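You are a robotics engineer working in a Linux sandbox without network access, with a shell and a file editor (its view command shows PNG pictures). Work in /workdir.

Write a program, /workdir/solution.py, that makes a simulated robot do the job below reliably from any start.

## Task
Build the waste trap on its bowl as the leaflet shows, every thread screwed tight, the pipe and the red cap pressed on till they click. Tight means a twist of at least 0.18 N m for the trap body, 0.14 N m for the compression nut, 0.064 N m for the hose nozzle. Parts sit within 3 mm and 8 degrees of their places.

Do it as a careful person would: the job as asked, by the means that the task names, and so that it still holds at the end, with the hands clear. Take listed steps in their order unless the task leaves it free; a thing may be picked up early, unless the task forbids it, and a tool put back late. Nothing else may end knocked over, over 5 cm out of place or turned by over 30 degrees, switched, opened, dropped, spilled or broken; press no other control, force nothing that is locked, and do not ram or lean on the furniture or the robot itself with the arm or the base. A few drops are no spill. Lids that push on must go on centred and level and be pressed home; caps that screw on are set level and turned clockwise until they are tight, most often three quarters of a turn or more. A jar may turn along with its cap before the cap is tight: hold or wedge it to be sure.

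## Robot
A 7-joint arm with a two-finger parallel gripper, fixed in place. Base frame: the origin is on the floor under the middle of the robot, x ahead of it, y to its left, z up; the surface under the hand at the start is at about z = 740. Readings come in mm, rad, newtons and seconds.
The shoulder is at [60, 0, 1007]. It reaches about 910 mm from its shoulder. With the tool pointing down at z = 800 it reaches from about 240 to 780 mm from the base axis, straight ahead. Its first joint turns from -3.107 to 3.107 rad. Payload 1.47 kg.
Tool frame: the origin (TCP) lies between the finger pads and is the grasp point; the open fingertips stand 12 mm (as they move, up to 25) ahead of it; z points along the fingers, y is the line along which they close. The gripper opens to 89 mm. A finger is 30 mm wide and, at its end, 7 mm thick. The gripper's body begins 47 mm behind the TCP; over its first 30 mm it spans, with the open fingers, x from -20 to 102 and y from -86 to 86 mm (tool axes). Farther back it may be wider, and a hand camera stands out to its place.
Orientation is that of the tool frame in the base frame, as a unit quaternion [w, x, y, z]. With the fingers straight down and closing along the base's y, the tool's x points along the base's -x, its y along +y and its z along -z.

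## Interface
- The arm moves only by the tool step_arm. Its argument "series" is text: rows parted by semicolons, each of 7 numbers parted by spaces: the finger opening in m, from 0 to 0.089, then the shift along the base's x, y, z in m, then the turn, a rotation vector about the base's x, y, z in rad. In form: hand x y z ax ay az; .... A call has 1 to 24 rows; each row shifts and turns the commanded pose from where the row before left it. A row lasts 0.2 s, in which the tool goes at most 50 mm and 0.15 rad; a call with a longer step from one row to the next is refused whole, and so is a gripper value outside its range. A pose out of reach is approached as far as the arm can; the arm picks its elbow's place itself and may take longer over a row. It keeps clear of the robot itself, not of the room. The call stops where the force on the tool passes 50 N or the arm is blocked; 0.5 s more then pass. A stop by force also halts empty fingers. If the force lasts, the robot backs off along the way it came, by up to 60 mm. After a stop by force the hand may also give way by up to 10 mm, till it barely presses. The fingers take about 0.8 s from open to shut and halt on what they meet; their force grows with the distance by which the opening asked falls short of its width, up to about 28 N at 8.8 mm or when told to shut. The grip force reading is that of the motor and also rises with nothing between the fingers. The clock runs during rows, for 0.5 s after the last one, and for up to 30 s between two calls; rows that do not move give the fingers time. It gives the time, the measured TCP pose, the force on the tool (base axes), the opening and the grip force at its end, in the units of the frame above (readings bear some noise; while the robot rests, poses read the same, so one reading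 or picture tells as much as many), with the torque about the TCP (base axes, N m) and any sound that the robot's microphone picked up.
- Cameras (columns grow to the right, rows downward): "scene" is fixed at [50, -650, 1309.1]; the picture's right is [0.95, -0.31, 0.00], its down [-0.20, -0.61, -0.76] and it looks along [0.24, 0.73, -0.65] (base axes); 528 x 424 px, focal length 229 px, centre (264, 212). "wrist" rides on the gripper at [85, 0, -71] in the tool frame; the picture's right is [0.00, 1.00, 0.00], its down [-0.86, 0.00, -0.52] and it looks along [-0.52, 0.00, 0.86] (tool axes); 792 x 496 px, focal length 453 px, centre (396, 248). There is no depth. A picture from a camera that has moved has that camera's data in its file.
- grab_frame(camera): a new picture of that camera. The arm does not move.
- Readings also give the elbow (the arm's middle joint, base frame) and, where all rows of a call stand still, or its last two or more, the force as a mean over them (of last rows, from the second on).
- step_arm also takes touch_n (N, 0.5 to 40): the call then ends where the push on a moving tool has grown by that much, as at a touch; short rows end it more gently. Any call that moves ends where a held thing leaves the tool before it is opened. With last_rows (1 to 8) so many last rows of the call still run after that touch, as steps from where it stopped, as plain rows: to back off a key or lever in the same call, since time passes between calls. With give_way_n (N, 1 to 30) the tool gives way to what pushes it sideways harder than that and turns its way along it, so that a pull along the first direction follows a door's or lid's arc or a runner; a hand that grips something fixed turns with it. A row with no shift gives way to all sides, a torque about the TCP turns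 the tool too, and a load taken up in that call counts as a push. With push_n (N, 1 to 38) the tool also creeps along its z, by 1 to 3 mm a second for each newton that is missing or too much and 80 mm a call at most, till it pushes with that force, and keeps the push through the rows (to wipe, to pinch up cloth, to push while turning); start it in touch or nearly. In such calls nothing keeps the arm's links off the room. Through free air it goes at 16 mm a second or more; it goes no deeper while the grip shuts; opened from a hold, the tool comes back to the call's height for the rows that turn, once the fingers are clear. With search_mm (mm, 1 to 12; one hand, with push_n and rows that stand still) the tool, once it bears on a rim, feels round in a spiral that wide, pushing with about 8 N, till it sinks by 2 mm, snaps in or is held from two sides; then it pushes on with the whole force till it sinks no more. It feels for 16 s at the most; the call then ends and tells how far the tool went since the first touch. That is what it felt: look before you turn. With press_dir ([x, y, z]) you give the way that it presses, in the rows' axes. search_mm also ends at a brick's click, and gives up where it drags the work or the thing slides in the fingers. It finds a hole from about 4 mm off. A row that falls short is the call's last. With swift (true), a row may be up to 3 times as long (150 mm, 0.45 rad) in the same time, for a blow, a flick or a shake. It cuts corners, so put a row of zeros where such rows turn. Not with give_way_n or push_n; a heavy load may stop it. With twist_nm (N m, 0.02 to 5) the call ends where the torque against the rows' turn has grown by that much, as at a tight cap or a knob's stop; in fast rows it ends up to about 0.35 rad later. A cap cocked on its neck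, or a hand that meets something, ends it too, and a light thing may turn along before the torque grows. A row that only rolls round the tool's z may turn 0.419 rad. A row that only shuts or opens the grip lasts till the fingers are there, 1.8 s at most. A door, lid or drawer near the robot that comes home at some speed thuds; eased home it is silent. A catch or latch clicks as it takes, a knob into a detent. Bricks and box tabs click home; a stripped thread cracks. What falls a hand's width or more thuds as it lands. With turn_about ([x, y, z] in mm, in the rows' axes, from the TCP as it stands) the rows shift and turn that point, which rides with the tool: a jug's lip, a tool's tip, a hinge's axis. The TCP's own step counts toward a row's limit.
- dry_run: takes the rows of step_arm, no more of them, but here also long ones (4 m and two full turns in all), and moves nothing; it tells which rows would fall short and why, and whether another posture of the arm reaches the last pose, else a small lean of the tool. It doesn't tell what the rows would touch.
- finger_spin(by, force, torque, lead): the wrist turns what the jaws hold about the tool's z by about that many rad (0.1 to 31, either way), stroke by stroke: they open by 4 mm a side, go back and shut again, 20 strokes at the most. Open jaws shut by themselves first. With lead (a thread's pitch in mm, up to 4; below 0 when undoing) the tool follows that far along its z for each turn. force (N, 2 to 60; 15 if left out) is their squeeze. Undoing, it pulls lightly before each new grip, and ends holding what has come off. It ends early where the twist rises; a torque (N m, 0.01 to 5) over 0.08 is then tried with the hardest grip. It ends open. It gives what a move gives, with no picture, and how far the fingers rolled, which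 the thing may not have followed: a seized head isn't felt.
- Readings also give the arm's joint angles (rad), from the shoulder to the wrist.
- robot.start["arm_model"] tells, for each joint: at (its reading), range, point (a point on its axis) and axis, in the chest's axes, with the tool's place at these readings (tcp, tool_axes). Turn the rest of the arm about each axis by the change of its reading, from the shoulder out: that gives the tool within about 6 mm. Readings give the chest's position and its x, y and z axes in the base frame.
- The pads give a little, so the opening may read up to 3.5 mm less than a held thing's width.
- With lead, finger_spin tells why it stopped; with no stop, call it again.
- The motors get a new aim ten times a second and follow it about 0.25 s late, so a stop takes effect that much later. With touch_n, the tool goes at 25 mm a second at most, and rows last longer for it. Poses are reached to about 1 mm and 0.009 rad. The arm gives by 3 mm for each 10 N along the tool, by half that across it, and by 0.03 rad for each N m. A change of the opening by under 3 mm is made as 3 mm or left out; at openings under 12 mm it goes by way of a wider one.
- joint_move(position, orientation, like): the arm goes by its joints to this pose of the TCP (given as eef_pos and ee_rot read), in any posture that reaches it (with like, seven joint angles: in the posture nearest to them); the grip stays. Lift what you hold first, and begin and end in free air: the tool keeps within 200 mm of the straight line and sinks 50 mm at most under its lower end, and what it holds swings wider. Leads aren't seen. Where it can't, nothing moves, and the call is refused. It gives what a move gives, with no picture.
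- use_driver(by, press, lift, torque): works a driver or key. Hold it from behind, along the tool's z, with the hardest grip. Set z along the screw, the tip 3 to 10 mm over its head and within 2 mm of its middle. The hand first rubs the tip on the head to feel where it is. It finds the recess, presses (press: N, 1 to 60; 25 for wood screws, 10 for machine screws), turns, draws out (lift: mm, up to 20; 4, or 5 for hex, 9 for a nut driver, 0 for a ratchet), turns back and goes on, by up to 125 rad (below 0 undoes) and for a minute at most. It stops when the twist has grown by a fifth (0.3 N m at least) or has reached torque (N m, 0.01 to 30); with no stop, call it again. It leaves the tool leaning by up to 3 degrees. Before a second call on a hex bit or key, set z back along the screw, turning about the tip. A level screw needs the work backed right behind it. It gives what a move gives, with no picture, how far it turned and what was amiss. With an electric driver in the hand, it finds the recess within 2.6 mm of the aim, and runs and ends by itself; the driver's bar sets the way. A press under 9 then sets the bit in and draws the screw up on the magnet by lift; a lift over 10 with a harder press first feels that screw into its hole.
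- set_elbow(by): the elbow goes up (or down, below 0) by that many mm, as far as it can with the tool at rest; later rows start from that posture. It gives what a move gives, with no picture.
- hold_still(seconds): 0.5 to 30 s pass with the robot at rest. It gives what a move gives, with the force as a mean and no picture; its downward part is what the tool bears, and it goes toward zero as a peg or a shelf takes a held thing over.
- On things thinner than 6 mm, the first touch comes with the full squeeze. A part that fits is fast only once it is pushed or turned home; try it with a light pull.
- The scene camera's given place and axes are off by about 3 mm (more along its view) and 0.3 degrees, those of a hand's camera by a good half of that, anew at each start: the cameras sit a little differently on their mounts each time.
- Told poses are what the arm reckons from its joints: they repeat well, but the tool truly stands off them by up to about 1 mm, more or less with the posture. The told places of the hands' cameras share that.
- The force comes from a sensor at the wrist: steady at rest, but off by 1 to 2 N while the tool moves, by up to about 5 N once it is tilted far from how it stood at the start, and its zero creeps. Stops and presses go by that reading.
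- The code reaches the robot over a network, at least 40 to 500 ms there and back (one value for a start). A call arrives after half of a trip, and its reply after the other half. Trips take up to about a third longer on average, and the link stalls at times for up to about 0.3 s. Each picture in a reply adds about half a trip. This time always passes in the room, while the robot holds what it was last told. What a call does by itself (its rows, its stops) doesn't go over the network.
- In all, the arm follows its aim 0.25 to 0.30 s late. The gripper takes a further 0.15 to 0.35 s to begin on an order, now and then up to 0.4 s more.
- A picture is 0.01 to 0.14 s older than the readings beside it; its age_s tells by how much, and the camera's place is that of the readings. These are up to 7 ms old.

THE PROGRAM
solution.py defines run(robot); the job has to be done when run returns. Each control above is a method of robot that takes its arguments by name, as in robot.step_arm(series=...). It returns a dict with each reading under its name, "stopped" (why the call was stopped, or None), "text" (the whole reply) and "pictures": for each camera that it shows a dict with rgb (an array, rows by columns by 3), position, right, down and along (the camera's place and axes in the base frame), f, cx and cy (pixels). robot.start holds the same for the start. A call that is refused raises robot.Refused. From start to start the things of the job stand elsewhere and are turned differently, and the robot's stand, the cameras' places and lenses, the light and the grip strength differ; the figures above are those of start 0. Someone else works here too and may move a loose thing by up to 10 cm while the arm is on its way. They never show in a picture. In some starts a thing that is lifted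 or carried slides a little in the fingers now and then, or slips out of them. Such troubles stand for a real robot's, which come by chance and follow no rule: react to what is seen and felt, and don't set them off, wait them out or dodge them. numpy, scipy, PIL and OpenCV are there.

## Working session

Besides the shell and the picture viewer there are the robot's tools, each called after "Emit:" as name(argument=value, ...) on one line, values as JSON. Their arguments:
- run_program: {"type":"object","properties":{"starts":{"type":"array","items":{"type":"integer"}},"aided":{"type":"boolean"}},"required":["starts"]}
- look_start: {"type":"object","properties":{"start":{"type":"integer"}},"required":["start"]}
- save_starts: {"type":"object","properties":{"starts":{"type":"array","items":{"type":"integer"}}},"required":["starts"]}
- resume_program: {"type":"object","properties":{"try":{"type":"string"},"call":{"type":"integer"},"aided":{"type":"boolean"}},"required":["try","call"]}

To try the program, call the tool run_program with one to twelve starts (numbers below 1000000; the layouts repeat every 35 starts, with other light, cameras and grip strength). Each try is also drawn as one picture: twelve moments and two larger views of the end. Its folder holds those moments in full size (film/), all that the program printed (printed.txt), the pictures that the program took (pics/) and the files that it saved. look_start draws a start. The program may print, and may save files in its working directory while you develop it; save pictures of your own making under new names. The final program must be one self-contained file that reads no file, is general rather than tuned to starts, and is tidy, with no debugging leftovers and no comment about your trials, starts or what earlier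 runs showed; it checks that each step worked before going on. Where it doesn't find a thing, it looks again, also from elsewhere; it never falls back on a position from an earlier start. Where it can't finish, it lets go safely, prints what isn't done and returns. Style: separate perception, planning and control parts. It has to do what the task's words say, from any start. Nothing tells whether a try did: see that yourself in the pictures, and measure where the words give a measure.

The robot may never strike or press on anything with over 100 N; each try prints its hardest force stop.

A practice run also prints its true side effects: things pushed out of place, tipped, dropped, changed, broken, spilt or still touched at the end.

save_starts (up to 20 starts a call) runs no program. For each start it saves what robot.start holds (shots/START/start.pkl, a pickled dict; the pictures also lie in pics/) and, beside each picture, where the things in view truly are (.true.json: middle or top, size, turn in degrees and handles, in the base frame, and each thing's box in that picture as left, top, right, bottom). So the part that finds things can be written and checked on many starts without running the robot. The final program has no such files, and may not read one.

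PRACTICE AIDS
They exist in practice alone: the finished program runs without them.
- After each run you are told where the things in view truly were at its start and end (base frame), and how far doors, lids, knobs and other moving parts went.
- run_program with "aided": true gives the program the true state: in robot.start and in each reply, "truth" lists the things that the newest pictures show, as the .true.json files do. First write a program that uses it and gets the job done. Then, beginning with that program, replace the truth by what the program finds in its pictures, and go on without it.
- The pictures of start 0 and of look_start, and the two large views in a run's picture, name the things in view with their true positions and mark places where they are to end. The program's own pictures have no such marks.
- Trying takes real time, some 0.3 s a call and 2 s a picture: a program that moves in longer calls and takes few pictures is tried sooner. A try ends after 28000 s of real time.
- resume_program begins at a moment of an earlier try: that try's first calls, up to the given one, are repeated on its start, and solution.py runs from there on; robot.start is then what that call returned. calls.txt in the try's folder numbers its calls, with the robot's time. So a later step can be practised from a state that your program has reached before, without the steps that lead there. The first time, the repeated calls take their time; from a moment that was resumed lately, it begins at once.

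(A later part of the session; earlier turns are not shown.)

```bash
cd /workdir && wc -l dev/src/* && cat dev/src/00_head.py dev/src/10_shapes.py dev/src/15_kit.py
```

```text
   135 dev/src/00_head.py
   223 dev/src/10_shapes.py
    67 dev/src/15_kit.py
   209 dev/src/20_vision.py
   105 dev/src/24_layout.py
   225 dev/src/26_parts.py
   155 dev/src/28_world.py
    81 dev/src/30_chain.py
   343 dev/src/40_plan.py
   249 dev/src/50_control.py
   262 dev/src/60_job.py
  2054 total
"""Builds the waste trap on its bowl as the leaflet shows.

Sections: geometry, the kit's shapes, perception, planning, control, and the job itself.
Lengths are in mm and angles in rad; poses are in the base frame unless said otherwise.
"""
import copy
import enum
import functools
import itertools
from dataclasses import dataclass

import cv2
import numpy as np
from scipy import ndimage
from scipy.linalg import block_diag
from scipy.spatial.transform import Rotation


# ======================================================================================
# Geometry
# ======================================================================================

X, Y, UP = np.eye(3)
DOWN = np.diag([-1.0, 1.0, -1.0])       # the tool's axes when it points straight down
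deg = np.radians


def unit(v):
    v = np.asarray(v, float)
    return v / np.maximum(np.linalg.norm(v, axis=-1, keepdims=True), 1e-12)


def turn(vector):
    """Rotation matrices of rotation vectors."""
    return Rotation.from_rotvec(vector).as_matrix()


def turn_vector(matrix):
    return Rotation.from_matrix(matrix).as_rotvec()


def yawed(angle):
    return turn(np.multiply.outer(angle, UP))


def pitched(angle):
    return turn(np.multiply.outer(angle, Y))


def heading(angle):
    angle = np.asarray(angle, float)
    return np.stack([np.cos(angle), np.sin(angle), np.zeros_like(angle)], -1)


def bearing(v):
    v = np.asarray(v)
    return np.arctan2(v[..., 1], v[..., 0])


def wrap(angle):
    return (angle + np.pi) % (2 * np.pi) - np.pi


def angle_between(a, b):
    return np.arccos(np.clip(np.sum(unit(a) * unit(b), -1), -1, 1))


def swing(a, b):
    """The shortest rotation that takes direction a to direction b."""
    axis = np.cross(a, b)
    if np.linalg.norm(axis) < 1e-9:
        axis = np.cross(a, X if abs(a[0]) < 0.9 else Y)
    return turn(unit(axis) * angle_between(a, b))


def flat_distance(a, b):
    return np.linalg.norm((np.asarray(a) - b)[..., :2], axis=-1)


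class Pose:
    """A rigid placement, or a batch of them: position p and rotation matrix R."""

    def __init__(self, p=(0, 0, 0), R=None):
        self.p = np.array(p, float)
        self.R = np.eye(3) if R is None else np.array(R, float)

    def __matmul__(self, other):
        return Pose(self.p + np.einsum('...ij,...j->...i', self.R, other.p), self.R @ other.R)

    def __getitem__(self, index):
        return Pose(self.p[index], self.R[index])

    def __len__(self):
        return len(self.p)

    @staticmethod
    def stack(poses):
        return Pose([q.p for q in poses], [q.R for q in poses])

    def inverse(self):
        back = np.swapaxes(self.R, -1, -2)
        return Pose(-np.einsum('...ij,...j->...i', back, self.p), back)

    def apply(self, points):
        """Own coordinates to outer ones; a batch gives one set of points for each pose."""
        points = np.asarray(points, float)
        if self.p.ndim == 1:
            return points @ self.R.T + self.p
        return points @ np.swapaxes(self.R, -1, -2) + self.p[:, None]

    def local(self, points):
        return (points - self.p) @ self.R

    def shifted(self, by):
        p = self.p + by
        return Pose(p, np.broadcast_to(self.R, p.shape + (3,)))

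    def turned(self, rotation, about):
        return Pose(about + rotation @ (self.p - about), rotation @ self.R)

    def backed(self, by):
        """Drawn back along its own z."""
        return self.shifted(-by * self.axis)

    @property
    def axis(self):
        return self.R[..., 2]

    @property
    def tilt(self):
        return angle_between(self.axis, UP)

    @property
    def yaw(self):
        return bearing(self.R[..., 0])


# ======================================================================================
# Shapes: what the things on the table look like
# ======================================================================================

def box_distance(*overhangs):
    """Signed distance from a box, given how far the points stand out along each of its axes."""
    return np.sqrt(sum(np.maximum(d, 0) ** 2 for d in overhangs)) + np.minimum(np.max(overhangs, 0), 0)


class Lathe:
    """A body of revolution about its frame's z.

    The profile is a closed list of (radius, height) that runs outward along the bottom,
    up the outside and back down the bore.
    """

    def __init__(self, profile, frame=None):
        self.frame = frame or Pose()
        self.a = np.array(profile, float)
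        self.b = np.roll(self.a, -1, 0)
        along = unit(self.b - self.a)
        self.normal = np.column_stack([along[:, 1], -along[:, 0]])
        outer = self.normal[:, 0] > 0.3
        self.drums = np.column_stack([np.maximum(self.a, self.b)[:, 0], self.a[:, 1], self.b[:, 1]])[outer]

    def cloud(self, spacing):
        """Points all over the surface."""
        rings = []
        for a, b in zip(self.a, self.b):
            for r, z in np.linspace(a, b, int(np.linalg.norm(b - a) / spacing) + 1, endpoint=False):
                rings.append(r * heading(np.linspace(0, 2 * np.pi, int(2 * np.pi * r / spacing) + 1, endpoint=False)) + z * UP)
        return self.frame.apply(np.concatenate(rings))

    def distance(self, points):
        """Signed distance from the body with its bore filled in."""
        local = self.frame.local(points)
        r, z = np.hypot(local[..., 0], local[..., 1]), local[..., 2]
        return np.min([box_distance(r - radius, np.maximum(low - z, z - high)) for radius, low, high in self.drums], 0)

    def edges(self, eye, spacing):
        """Rims and flanks that face the eye: points, tangents and outward normals."""
        eye = self.frame.local(eye)
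        found = []
        for (r, z), after, before in zip(self.a, self.normal, np.roll(self.normal, 1, 0)):
            if r < 0.5:
                continue
            out = heading(np.linspace(0, 2 * np.pi, max(12, int(2 * np.pi * r / spacing)), endpoint=False))
            points = r * out + z * UP
            n1, n2 = before[0] * out + before[1] * UP, after[0] * out + after[1] * UP
            seen1, seen2 = (np.sum(n * (eye - points), 1) > 0 for n in (n1, n2))
            convex = before[0] * after[1] - before[1] * after[0] > 0
            keep = ((seen1 ^ seen2) & convex) | (seen1 & seen2 & (before @ after < 0.8))
            found.append((points[keep], np.cross(UP, out)[keep], unit(n1 + n2)[keep]))
        for a, b, (nr, nz) in zip(self.a, self.b, self.normal):
            count = int(np.linalg.norm(b - a) / spacing)
            cosine = (a[0] - nz * (eye[2] - a[1]) / max(nr, 1e-6)) / max(np.hypot(*eye[:2]), 1e-6)
            if nr < 0.3 or count == 0 or abs(cosine) >= 1:
                continue
            rz = a + (b - a) * ((np.arange(count) + 0.5) / count)[:, None]
            for side in (-1, 1):
                out = heading(bearing(eye) + side * np.arccos(cosine))
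                tangent, normal = nr * UP - nz * out, nr * out + nz * UP
                found.append((rz[:, :1] * out + rz[:, 1:] * UP, np.tile(tangent, (count, 1)), np.tile(normal, (count, 1))))
        points, tangents, normals = (np.concatenate(column) for column in zip(*found))
        return self.frame.apply(points), tangents @ self.frame.R.T, normals @ self.frame.R.T

    def hits(self, starts, ends):
        """Whether each line from a start to an end meets the surface."""
        o = self.frame.local(starts)[:, None]
        d = self.frame.local(ends).reshape(-1, 1, 3) - o
        (nr, nz), (ra, za), span = self.normal.T, self.a.T, self.b - self.a
        level = nr * ra + nz * (za - o[..., 2])
        a = nr ** 2 * np.sum(d[..., :2] ** 2, -1) - (nz * d[..., 2]) ** 2
        b = nr ** 2 * np.sum(o[..., :2] * d[..., :2], -1) + level * nz * d[..., 2]
        c = nr ** 2 * np.sum(o[..., :2] ** 2, -1) - level ** 2
        root = b * b - a * c
        real = (root >= 0) | (np.abs(nr) < 1e-6)
        root, a = np.sqrt(np.maximum(root, 0)), np.where(np.abs(a) < 1e-9, 1e-9, a)
        met = np.zeros(len(o), bool)
        for t in ((-b - root) / a, (-b + root) / a):
            spot = o + t[..., None] * d
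            dr, dz = np.hypot(spot[..., 0], spot[..., 1]) - ra, spot[..., 2] - za
            share = (dr * span[:, 0] + dz * span[:, 1]) / np.sum(span ** 2, 1)
            met |= np.any(real & (t > 0) & (t < 1) & (share >= 0) & (share <= 1) & (np.abs(dr * nr + dz * nz) < 0.02), 1)
        return met


class Block:
    """A box that spans the given ranges of its frame's x, y and z."""

    def __init__(self, xs, ys, zs, frame=None):
        spans = np.array([xs, ys, zs], float)
        self.frame = (frame or Pose()) @ Pose(spans.mean(1))
        self.half = np.abs(spans[:, 1] - spans[:, 0]) / 2

    def cloud(self, spacing):
        ticks = [np.linspace(-h, h, int(np.ceil(2 * h / spacing)) + 1) for h in self.half]
        grid = np.stack(np.meshgrid(*ticks), -1).reshape(-1, 3)
        return self.frame.apply(grid[np.any(np.abs(grid) > self.half - 1e-6, 1)])

    def distance(self, points):
        return box_distance(*np.moveaxis(np.abs(self.frame.local(points)) - self.half, -1, 0))

    def edges(self, eye, spacing):
        eye, axes, found = self.frame.local(eye), np.eye(3), []
        for k, s1, s2 in itertools.product(range(3), (-1, 1), (-1, 1)):
            n1, n2 = s1 * axes[k - 1], s2 * axes[k - 2]
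            middle = (n1 + n2) * self.half
            if max(n1 @ (eye - middle), n2 @ (eye - middle)) > 0:
                count = int(2 * self.half[k] / spacing)
                points = middle + np.outer((np.arange(count) + 0.5) / max(count, 1) * 2 - 1, axes[k] * self.half)
                found.append((points, np.tile(axes[k], (count, 1)), np.tile(unit(n1 + n2), (count, 1))))
        points, tangents, normals = (np.concatenate(column) for column in zip(*found))
        return self.frame.apply(points), tangents @ self.frame.R.T, normals @ self.frame.R.T

    def hits(self, starts, ends):
        o = self.frame.local(starts)
        d = self.frame.local(ends) - o
        d = np.where(np.abs(d) < 1e-9, 1e-9, d)
        near, far = (-np.sign(d) * self.half - o) / d, (np.sign(d) * self.half - o) / d
        return np.maximum(near.max(1), 0) < np.minimum(far.min(1), 1)


class Shape:
    """A thing made of lathes and blocks, with its origin in the middle of its foot and z up its axis."""

    def __init__(self, *pieces):
        self.pieces = pieces
        points = np.concatenate([piece.cloud(8) for piece in pieces])
        self.middle = (points.min(0) + points.max(0)) / 2
        self.radius = np.linalg.norm(points - self.middle, axis=1).max()
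        self.height = points[:, 2].max()
        self.clouds = {}

    def cloud(self, spacing):
        if spacing not in self.clouds:
            self.clouds[spacing] = np.concatenate([piece.cloud(spacing) for piece in self.pieces])
        return self.clouds[spacing]

    def distance(self, points):
        return np.min([piece.distance(points) for piece in self.pieces], 0)

    def hides(self, points, eye):
        return np.any([piece.hits(points, eye) for piece in self.pieces], 0)

    def edges(self, eye, spacing):
        """Points, tangents and outward normals of the edges that show from the eye."""
        columns = zip(*(piece.edges(eye, spacing) for piece in self.pieces))
        points, tangents, normals = (np.concatenate(column) for column in columns)
        seen = ~self.hides(points + 0.15 * normals, eye)
        return points[seen], tangents[seen], normals[seen]

    def outline(self, eye, spacing):
        """Points of the edges behind which the background shows."""
        points, _, normals = self.edges(eye, spacing)
        beside = points + 0.3 * normals
        return points[~self.hides(beside, 2 * beside - eye)]


def joined(*things):
    """One shape from pairs of shape and pose."""
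    pieces = []
    for shape, pose in things:
        for piece in map(copy.copy, shape.pieces):
            piece.frame = pose @ piece.frame
            pieces.append(piece)
    return Shape(*pieces)


def clearance(points, things, limit=60.0):
    """For each set of points, the least distance to any of the things, up to a limit."""
    least = np.full(points.shape[:-1], limit)
    for shape, pose in things:
        near = np.sum((points - pose.apply(shape.middle)) ** 2, -1) < (shape.radius + limit) ** 2
        if near.any():
            least[near] = np.minimum(least[near], shape.distance(pose.local(points[near])))
    return least.min(-1)


def sideways(height):
    """The frame of a lathe whose axis runs along x at this height."""
    return Pose([0, 0, height], pitched(deg(90)))


def peg(x, y, *steps):
    """A peg on a parts board, from its steps' radii and top heights."""
    profile, floor = [(0, SLAB)], SLAB
    for radius, top in steps:
        profile += [(radius, floor), (radius, top)]
        floor = top
    return Lathe(profile + [(0, floor)], Pose([x, y, 0]))


TABLE = 740.0       # height of the table top
SLAB = 12.0         # thickness of the boards and of the stand's plate

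BOWL = Shape(Lathe([(0, 12), (28.9, 12), (28.9, 27.9), (37.9, 27.9), (37.9, 28), (28.9, 28), (28.9, 46), (23.8, 46),
                    (23.8, 60.2), (23, 61), (20.8, 61), (20.8, 19.6), (0, 19.6)]))
SEALING_RING = Shape(Lathe([(25.3, 0), (28, 0), (28.9, 0.9), (28.9, 3.1), (28, 4), (25.3, 4), (24.4, 3.1), (24.4, 0.9)]))
BODY = Shape(Lathe([(24.7, 0), (29.9, 0), (29.9, 14), (26.9, 14), (26.9, 52.5), (24.8, 54), (24.8, 70), (23.2, 70),
                    (23.2, 66.2), (20.1, 66.2), (20.1, 14), (24.7, 14)]),
             Lathe([(15, 24), (18.9, 24), (18.9, 41.8), (21.9, 41.8), (21.9, 56), (16.7, 56), (16.7, 45), (15, 45)],
                   sideways(33)))
BLUE_WASHER = Shape(Lathe([(20, 0), (22.4, 0), (22.7, 6.5), (22.2, 7), (20.5, 7), (20, 6.5)]))
NUT = Shape(Lathe([(25.6, 0), (28.3, 0), (28.3, 16.5), (27, 18), (21.5, 18), (20.6, 17), (20.6, 15), (25.6, 15)]))
PIPE = Shape(Lathe([(17, 0), (19, 0), (19.9, 1), (19.9, 76), (27.3, 76), (27.3, 90), (23.5, 90), (23.5, 80), (17, 80)]),
             Lathe([(0, 18), (9.5, 18), (9.5, 60), (0, 60)], sideways(52)),
             Lathe([(0, 42.5), (10.9, 45), (10.9, 70.5), (9.5, 72), (7.3, 72), (7.3, 55), (0, 55)], Pose([66, 0, 0])))
NOZZLE = Shape(Lathe([(11.3, 0), (14.3, 0), (14.3, 13), (13.2, 14), (10.4, 14), (10.4, 23.8), (9, 24.2), (9, 33.1),
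                      (8.2, 34), (6.4, 34), (6.4, 12), (11.3, 12)]))
CAP = Shape(Lathe([(8.7, 0), (11.8, 0), (11.8, 11.8), (7, 12.6), (0, 13), (0, 10), (8.7, 10)]))
FLAT_WASHER = Shape(Lathe([(18.3, 0), (22.9, 0), (22.9, 4), (18.3, 4)]))

PLATE = Shape(Block((-70, 70), (-70, 70), (0, SLAB)))
LUG = Shape(Block((37, 51.3), (-7, 7), (14, 28)))
STAND = Shape(*BOWL.pieces, *PLATE.pieces, *LUG.pieces)
BOARD = Shape(Block((-115, 115), (-140, 140), (0, SLAB)))
TRAP_PEGS = Shape(peg(50, -70, (28.5, 26), (23.5, 28)), peg(-50, -70, (22.5, 26), (19, 28)))
INLET_PEGS = Shape(peg(60, -70, (22.5, 26), (17.3, 28)), peg(33, 64, (16, 38)))
LEAF = Shape(Block((-210, 210), (0, 3), (0, 282), Pose([0, -96.5, 0], turn(deg(-20) * X))))
LEAFLET = Shape(*LEAF.pieces, Block((-210, 210), (-3, 0), (0, 282), Pose([0, 96.5, 0], turn(deg(20) * X))))


def fingertip(opening):
    """How far the fingertips stand ahead of the TCP."""
    return np.sqrt(55 ** 2 - (opening / 2 - 9.2) ** 2) - 29.8


@functools.lru_cache(maxsize=None)
def fingers(opening):
    """Both fingers in the tool frame: pads, the ribs behind them, and knuckles."""
    tip, pieces = fingertip(opening), []
    for side in (-1, 1):
        for half_width, ys, zs in ((15, (0, 7), (-36, 0)), (9, (7, 14), (-45, -10)), (13, (3, 29), (-62, -33))):
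            pieces.append(Block((-half_width, half_width), side * (opening / 2 + np.array(ys)), tip + np.array(zs)))
    return Shape(*pieces)


CAMERA = Pose([85, 0, -71], pitched(deg(-31.11)) @ yawed(deg(90)))      # in the tool frame, as designed
PALM = Shape(Block((-20, 20), (-86, 86), (-95, -47)), Block((-38, 38), (-52, 52), (-165, -77)),
             Block((-47, 47), (-14, 14), (-28, 2), CAMERA), Block((20, 95), (-25, 25), (-135, -85)),
             Lathe([(0, -280), (48, -280), (48, -165), (0, -165)]))


# ======================================================================================
# The kit
# ======================================================================================

class Paint(enum.IntEnum):
    CLOTH, WOOD, GREY, GREEN, BLUE, RED, BROWN, BLACK = range(8)


@dataclass(eq=False)
class Part:
    name: str
    shape: Shape
    paint: Paint
    seat: Pose                  # its place in the finished trap, in the stand's frame
    mouth: float                # how far over its seat it first meets the trap
    keyed: bool = False         # it has a side branch, so its turn about its axis matters
    aslant: bool = False        # it may be set on the trap with the hand at a slant, and finished from above
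    grip: tuple = None          # a rigid part: radius of the band to hold it by, and the fingertips' height on it
    wall: tuple = None          # a ring: inner and outer radius
    thread: float = 0.0         # how far it sinks while it is screwed on
    twist: float = 0.0          # the twist to tighten it with (N m), with a margin over what is asked
    thumb: float = 0.0          # the opening at which the fingertips can press it down
    lean: float = 0.0           # a ring: how far the hand leans to get under its wall while it is on its peg

    @property
    def ring(self):
        return self.wall is not None


BRANCH = 66.0       # from the pipe's axis to its spigot's
TURNS = 3           # of each thread
PEG = 26.0          # height of the rings on their pegs
BOSS = 2.0          # how far a peg stands up inside its ring

SEAL = Part('sealing ring', SEALING_RING, Paint.BLACK, Pose([0, 0, 46]), 15, wall=(24.4, 28.9), thumb=50, lean=deg(22))
TRAP = Part('trap body', BODY, Paint.GREY, Pose([0, 0, 50], yawed(deg(90))), 11, keyed=True, grip=(24.8, 56),
            thread=9, twist=0.3)
WASHER = Part('compression washer', BLUE_WASHER, Paint.BLUE, Pose([0, 0, 116.2]), 3.8, wall=(20, 22.7), thumb=36)
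LOCKNUT = Part('compression nut', NUT, Paint.GREY, Pose([0, 0, 109]), 11, grip=(28.3, 3), thread=9, twist=0.23)
INLET = Part('inlet pipe', PIPE, Paint.GREY, Pose([0, 0, 90], yawed(deg(180))), 37, keyed=True, aslant=True, grip=(27.3, 77), thumb=42)
SPOUT = Part('hose nozzle', NOZZLE, Paint.GREY, Pose([-BRANCH, 0, 151]), 11, aslant=True, grip=(14.3, 3), thread=7, twist=0.12)
PLUG = Part('red cap', CAP, Paint.RED, Pose([-BRANCH, 0, 176]), 9, aslant=True, grip=(11.8, 2))
GASKET = Part('flat washer', FLAT_WASHER, Paint.BROWN, Pose([0, 0, 170]), 10, wall=(18.3, 22.9), thumb=19)
PARTS = (SEAL, TRAP, WASHER, LOCKNUT, INLET, SPOUT, PLUG, GASKET)       # in the leaflet's order
```

```bash
cd /workdir && cat dev/src/20_vision.py dev/src/24_layout.py
```

```text
# ======================================================================================
# Perception
# ======================================================================================

class Lens:
    """What has been learnt about the hand camera: how it truly sits, and its colour cast."""

    # log(red / green) and log(blue / green) of each paint but black
    HUES = np.array([(-0.18, 0.14), (0.16, -0.30), (0.02, -0.05), (-0.13, -0.11), (-0.34, 0.42), (0.74, -0.13), (0.37, -0.23)])

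    def __init__(self):
        self.mount = Pose()
        self.cast = np.zeros(2)
        self.offsets = []

    def place(self, frame, tool):
        """The camera's told place, less the steady offset by which it differs from the arm's own reckoning."""
        axes = np.column_stack([frame['right'], frame['down'], frame['along']])
        self.offsets.append(frame['position'] - tool.apply(CAMERA.p))
        return Pose(frame['position'] - np.median(self.offsets, 0), Rotation.from_matrix(axes).as_matrix())

    def paints(self, hues):
        return np.argmin([np.sum((hues - self.cast - hue) ** 2, -1) for hue in self.HUES], 0)

    def balance(self, pictures):
        """Takes the cast from the table and the boards."""
        hues = np.concatenate([picture.hues[picture.free][::20] for picture in pictures])
        for _ in range(3):
            paints = self.paints(hues)
            found = [np.median(hues[paints == p], 0) - self.HUES[p] for p in (Paint.CLOTH, Paint.WOOD) if np.any(paints == p)]
            self.cast = np.mean(found, 0) if found else self.cast


class Picture:
    """One frame of the hand camera, with its geometry and the fingers masked out."""

    def __init__(self, frame, lens, tool, opening):
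        self.told = lens.place(frame, tool)
        self.lens, self.tool, self.f = lens, self.told @ CAMERA.inverse(), frame['f']
        self.centre = np.array([frame['cx'], frame['cy']]) - 0.5
        self.size = np.array(frame['rgb'].shape[1::-1])
        self.tones = cv2.GaussianBlur(np.log(frame['rgb'].astype(np.float32) + 12), (0, 0), 0.7)
        self.camera = self.told @ lens.mount
        hidden = np.zeros(self.size[::-1], np.uint8)
        for piece in fingers(round(opening)).pieces:
            corners = np.clip(self.project(tool.apply(piece.cloud(100))), -1e4, 1e4)
            cv2.fillConvexPoly(hidden, cv2.convexHull(corners.astype(np.int32)), 1)
        self.free = cv2.dilate(hidden, np.ones((11, 11), np.uint8)) == 0

    @property
    def hues(self):
        return cv2.GaussianBlur(self.tones[..., [0, 2]] - self.tones[..., [1]], (0, 0), 0.7)

    def paints(self):
        return self.lens.paints(self.hues).astype(np.uint8)

    def painted(self, paint):
        """Where the picture has this paint. Thin rings blur, so they are also told by contrast."""
        if paint not in (Paint.BLACK, Paint.BLUE):
            return self.paints == paint
        width = np.ones((int(12 * self.f / (self.camera.p[2] - TABLE)) | 1,) * 2, np.uint8)
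        if paint == Paint.BLUE:
            blue = ((self.hues - self.lens.cast) @ [-1, 1]).astype(np.float32)
            return (self.paints == paint) | (blue > 0.15) & (cv2.morphologyEx(blue, cv2.MORPH_TOPHAT, width) > 0.25)
        dip = cv2.morphologyEx(self.tones.max(-1), cv2.MORPH_BLACKHAT, width)
        return (dip > 0.2) & (self.paints == Paint.GREY) | (dip > 0.6) & (self.paints == Paint.WOOD)

    def project(self, points):
        local = self.camera.local(points)
        return self.centre + self.f * local[..., :2] / np.maximum(local[..., 2:], 1e-3)

    def rays(self, pixels):
        flat = (np.asarray(pixels, float) - self.centre) / self.f
        return unit(np.concatenate([flat, np.ones_like(flat[..., :1])], -1) @ self.camera.R.T)

    def on_level(self, pixels, height):
        rays = self.rays(pixels)
        return self.camera.p + rays * (height - self.camera.p[2]) / np.minimum(rays[..., 2:], -1e-3)

    def frames(self, pixels):
        return np.all((pixels >= 3) & (pixels < self.size - 3), -1)

    def shows(self, pixels):
        """Whether pixels lie in the frame and clear of the fingers."""
        at = np.clip(np.round(pixels), 0, self.size - 1).astype(int)
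        return self.frames(pixels) & self.free[at[..., 1], at[..., 0]]

    @staticmethod
    def sample(image, pixels):
        pixels = pixels.astype(np.float32)
        return cv2.remap(image, pixels[..., 0], pixels[..., 1], cv2.INTER_LINEAR, borderMode=cv2.BORDER_REPLICATE)


def edge_spacing(picture, pose):
    return max(1.0, 4 * np.linalg.norm(pose.p - picture.camera.p) / picture.f)


def match_edges(picture, shape, pose, reach, covers, masked):
    """Pairs the edges that the shape should show with edges in the picture, within reach (pixels).

    Gives the points (base frame), their normals in the picture, how far along these the picture's
    edge lies, and how clear it is (0 to 1).
    """
    eye = picture.camera.p
    points, tangents, _ = shape.edges(pose.local(eye), edge_spacing(picture, pose))
    points, tangents = pose.apply(points), tangents @ pose.R.T
    pixels = picture.project(points)
    keep = picture.shows(pixels) if masked else picture.frames(pixels)
    for other, at in covers:
        keep &= ~other.hides(at.local(points), at.local(eye))
    points, pixels = points[keep], pixels[keep]
    if not len(points):
        return points, pixels, np.zeros(0), np.zeros(0)
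    along = unit(picture.project(points + 0.1 * tangents[keep]) - pixels)
    normals = np.column_stack([along[:, 1], -along[:, 0]])
    offsets = np.arange(-np.ceil(reach) - 1.5, np.ceil(reach) + 1.6, 0.5)
    line = pixels[:, None] + offsets[:, None] * normals[:, None]
    tones = sum(picture.sample(picture.tones, line + s * along[:, None]) for s in (-1.2, 0, 1.2)) / 3
    slope = tones[:, 2:] - tones[:, :-2]
    grey = slope.mean(-1, keepdims=True)
    strength = np.sqrt(grey[..., 0] ** 2 + 4 * np.sum((slope - grey) ** 2, -1))
    left, middle, right = strength[:, :-2], strength[:, 1:-1], strength[:, 2:]
    offsets = offsets[2:-2]
    clear = middle ** 2 / (middle ** 2 + 0.05 ** 2)
    merit = ((middle >= left) & (middle > right)) * clear * middle ** 0.4 * np.exp(-(offsets / reach) ** 2)
    rows, best = np.arange(len(points)), merit.argmax(1)
    left, middle, right = left[rows, best], middle[rows, best], right[rows, best]
    fine = np.clip(0.25 * (right - left) / np.maximum(2 * middle - left - right, 1e-6), -0.3, 0.3)
    return points, normals, offsets[best] + fine, clear[rows, best] * (merit[rows, best] > 0)


def edge_gradients(picture, points, normals):
    """How far each edge moves along its normal (pixels) for each mm that its point moves."""
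    local = picture.camera.local(points)
    depth = local[:, 2:]
    return picture.f / depth * np.hstack([normals, -np.sum(normals * local[:, :2], 1, keepdims=True) / depth]) @ picture.camera.R.T


def edge_equations(picture, shape, pose, reach, covers, masked=True):
    """Rows for a least-squares step of the pose (shift, turn) and of the camera, with misses and weights."""
    points, normals, miss, clear = match_edges(picture, shape, pose, reach, covers, masked)
    pull = edge_gradients(picture, points, normals)
    own = pull @ picture.camera.R
    rows = np.hstack([pull, np.cross(points - pose.p, pull), -own, -np.cross(picture.camera.local(points), own)])
    return rows, miss, clear / (1 + (2 * miss / reach) ** 2)


def doubt(shifts, turns, axes=np.eye(3)):
    """How firmly a fit keeps to its guess, given how far that may be off along and about some axes."""
    return block_diag(*(axes @ np.diag(1 / np.square(spread)) @ axes.T for spread in (shifts, turns)))


def fit_step(pose, guess, firmness, rows, miss, weight):
    """One least-squares step of a pose."""
    drift = np.r_[pose.p - guess.p, turn_vector(pose.R @ guess.R.T)]
    step = np.linalg.solve(rows.T @ (rows * weight[:, None]) + firmness, rows.T @ (weight * miss) - firmness @ drift)
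    return Pose(pose.p + step[:3], turn(step[3:]) @ pose.R)


def refine(shape, guess, pictures, firmness, reaches=(10, 7, 5, 3, 2, 1.5), covers=()):
    """Fits a shape's edges to pictures. Gives its pose and the share of its edges that were found."""
    pose, sharpness = guess, 0.0
    for reach in reaches:
        found = [edge_equations(picture, shape, pose, reach, covers) for picture in pictures]
        rows, miss, weight = (np.concatenate(column) for column in zip(*found))
        if len(miss) < 10:
            return pose, 0.0
        pose, sharpness = fit_step(pose, guess, firmness, rows[:, :6], miss, weight / reach ** 2), weight.mean()
    return pose, sharpness


class PadOutline:
    """The far edge and the end of each open finger pad in the tool frame, as the hand camera sees them."""

    def __init__(self, opening):
        self.corner = np.array([-15.7, opening / 2 + 0.7, fingertip(opening) - 0.9])

    def edges(self, eye, spacing):
        runs = [(self.corner + length * along, along) for along in (X, -UP) for length in np.arange(5, 25, spacing / 2)]
        points, tangents = np.array(runs).swapaxes(0, 1)
        return np.vstack([points, points * [1, -1, 1]]), np.vstack([tangents, tangents]), None


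def calibrate(lens, pictures, slabs, opening):
    """Finds how the hand camera truly sits, from the finger pads near by and from slabs on the table far off.

    slabs are pairs of shape and pose; they are given back with their poses mended.
    """
    count, start = len(slabs), [pose for _, pose in slabs]
    firmness = 1 / np.r_[np.tile([20, 20, 0.7, 1e-5, 1e-5, 0.05], count), 2, 2, 2, 0.004, 0.004, 0.004] ** 2
    for reach in (12, 8, 6, 4, 3, 2, 1.5, 1.5):
        drift = [np.r_[pose.p - first.p, 0, 0, 0] for (_, pose), first in zip(slabs, start)]
        left, right = np.diag(firmness), -firmness * np.concatenate([*drift, lens.mount.p, turn_vector(lens.mount.R)])
        for picture in pictures:
            for k, (shape, pose) in enumerate([*slabs, (PadOutline(opening), picture.tool)]):
                rows, miss, weight = edge_equations(picture, shape, pose, reach, (), masked=k < count)
                wide = np.zeros((len(rows), len(firmness)))
                wide[:, 6 * k:6 * k + 6], wide[:, -6:] = rows[:, :6], rows[:, 6:]
                left += wide.T @ (wide * weight[:, None]) / reach ** 2
                right += wide.T @ (weight * miss) / reach ** 2
        steps = np.linalg.solve(left, right).reshape(-1, 6)
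        slabs = [(shape, Pose(pose.p + step[:3], turn(step[3:]) @ pose.R)) for (shape, pose), step in zip(slabs, steps)]
        lens.mount = lens.mount @ Pose(steps[-1, :3], turn(steps[-1, 3:]))
        for picture in pictures:
            picture.camera = picture.told @ lens.mount
    return slabs


class Ground:
    """The paints of some pictures, laid out on a level grid at one height."""

    CELL = 4.0

    def __init__(self, pictures, height, centre, reach):
        ticks = np.arange(-reach, reach + 1, self.CELL)
        self.points = np.stack(np.meshgrid(centre[0] + ticks, centre[1] + ticks, [height]), -1)[:, :, 0]
        self.votes = np.zeros((len(Paint), len(ticks), len(ticks)), np.float32)
        for picture in pictures:
            pixels = picture.project(self.points)
            rows, columns = np.nonzero(picture.shows(pixels))
            u, v = np.round(pixels[rows, columns]).astype(int).T
            self.votes[picture.paints[v, u], rows, columns] += 1
        self.seen = self.votes.any(0)

    def share(self, *paints):
        return self.votes[list(paints)].sum(0) / np.maximum(self.votes.sum(0), 1)

    def match(self, slab, signs, yaws):
        """Lays a slab where the signs are most positive inside it and negative around it. Gives pose and score."""
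        ticks = self.CELL * np.arange(-int(slab.radius / self.CELL) - 30, int(slab.radius / self.CELL) + 31)
        grid = np.stack(np.meshgrid(ticks, ticks, [SLAB / 2]), -1)[:, :, 0]
        best = None, -1.0
        for yaw in yaws:
            distance = slab.distance(grid @ yawed(yaw))
            inside, around = distance < 0, (distance >= 0) & (distance < 20)
            scores = cv2.filter2D(signs.astype(np.float32), -1, inside / inside.sum() - around / around.sum(),
                                  borderType=cv2.BORDER_CONSTANT) / 2
            if scores.max() > best[1]:
                best = Pose([*self.points.reshape(-1, 3)[scores.argmax(), :2], TABLE], yawed(yaw)), scores.max()
        return best


ON_TABLE = doubt((6, 6, 0.01), (1e-4, 1e-4, 0.06))


def find_boards(pictures, ground):
    """The parts boards and their pegs, as pairs of shape and pose."""
    signs, found = ground.share(Paint.WOOD) - ground.share(Paint.CLOTH), []
    for _ in range(2):
        pose, score = ground.match(BOARD, signs, deg(np.arange(0, 180, 4)))
        if score < 0.45:
            break
        pose = refine(BOARD, pose, pictures, ON_TABLE)[0]
        signs[BOARD.distance(pose.local(ground.points)) < 10] = 0
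        options = [(pegs, pose @ Pose(R=yawed(yaw))) for pegs in (TRAP_PEGS, INLET_PEGS) for yaw in (0, np.pi)]
        found += [(BOARD, pose), max(options, key=lambda option: refine(*option, pictures, 20 * ON_TABLE, (3, 2, 1.5))[1])]
    return found


def find_stand(pictures, ground, branches):
    """The pose of the bowl's stand, with x toward its lug, or None.

    The square plate leaves four choices; the lug and the branches (points in the stand's frame) decide.
    """
    signs = ground.share(Paint.GREEN) - ground.share(Paint.CLOTH, Paint.WOOD)
    pose, score = ground.match(PLATE, signs, deg(np.arange(0, 90, 4)))
    if score < 0.3:
        return None
    pose = refine(PLATE, pose, pictures, ON_TABLE, (14, 10, 7, 5, 3, 2))[0]
    points = np.vstack([Block((40, 50), (-5, 5), (28, 28.1)).cloud(1), *branches])

    def greyness(option):
        votes = []
        for picture in pictures:
            pixels = picture.project(option.apply(points[~BOWL.hides(points, option.local(picture.camera.p))]))
            u, v = np.round(pixels[picture.shows(pixels)]).astype(int).T
            votes.extend(picture.paints[v, u] == Paint.GREY)
        return (np.sum(votes) + 1) / (len(votes) + 2)

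    return max((pose @ Pose(R=yawed(k * np.pi / 2)) for k in range(4)), key=greyness)


def find_table(ground, slabs):
    """The corners of the table top, as far as it has been seen."""
    top = ground.share(Paint.CLOTH) > 0.3
    for shape, pose in slabs:
        top |= shape.distance(pose.local(ground.points)) < 10
    labels, count = ndimage.label(ndimage.binary_opening(top, iterations=2))
    largest = labels == 1 + np.argmax(np.bincount(labels.ravel(), minlength=2)[1:])
    if not count:
        return None
    return cv2.convexHull(cv2.boxPoints(cv2.minAreaRect(ground.points[largest, :2].astype(np.float32))))[:, 0]


def inside_by(outline, points):
    """How far points lie inside a convex, counter-clockwise outline."""
    along = unit(np.roll(outline, -1, 0) - outline)
    inward = np.column_stack([-along[:, 1], along[:, 0]])
    return np.min(points[..., :2] @ inward.T - np.sum(outline * inward, 1), -1)


def find_leaflet(pictures, ground, outline):
    """The pose of the leaflet, from the patch of table that it hides, or None."""
    hidden = ground.share(Paint.CLOTH, Paint.WOOD) < 0.01
    signs = np.where(hidden, 1, -1) * (ground.seen & (inside_by(outline, ground.points) > 0))
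    pose, score = ground.match(Shape(Block((-210, 210), (-96.5, 96.5), (0, SLAB))), signs, deg(np.arange(0, 180, 4)))
    if score < 0.3:
        return None
    if pose.local(np.zeros(3))[1] > 0:
        pose = pose @ Pose(R=yawed(np.pi))
    return refine(LEAF, pose, pictures, ON_TABLE, (20, 14, 10, 7, 5, 3))[0]
```

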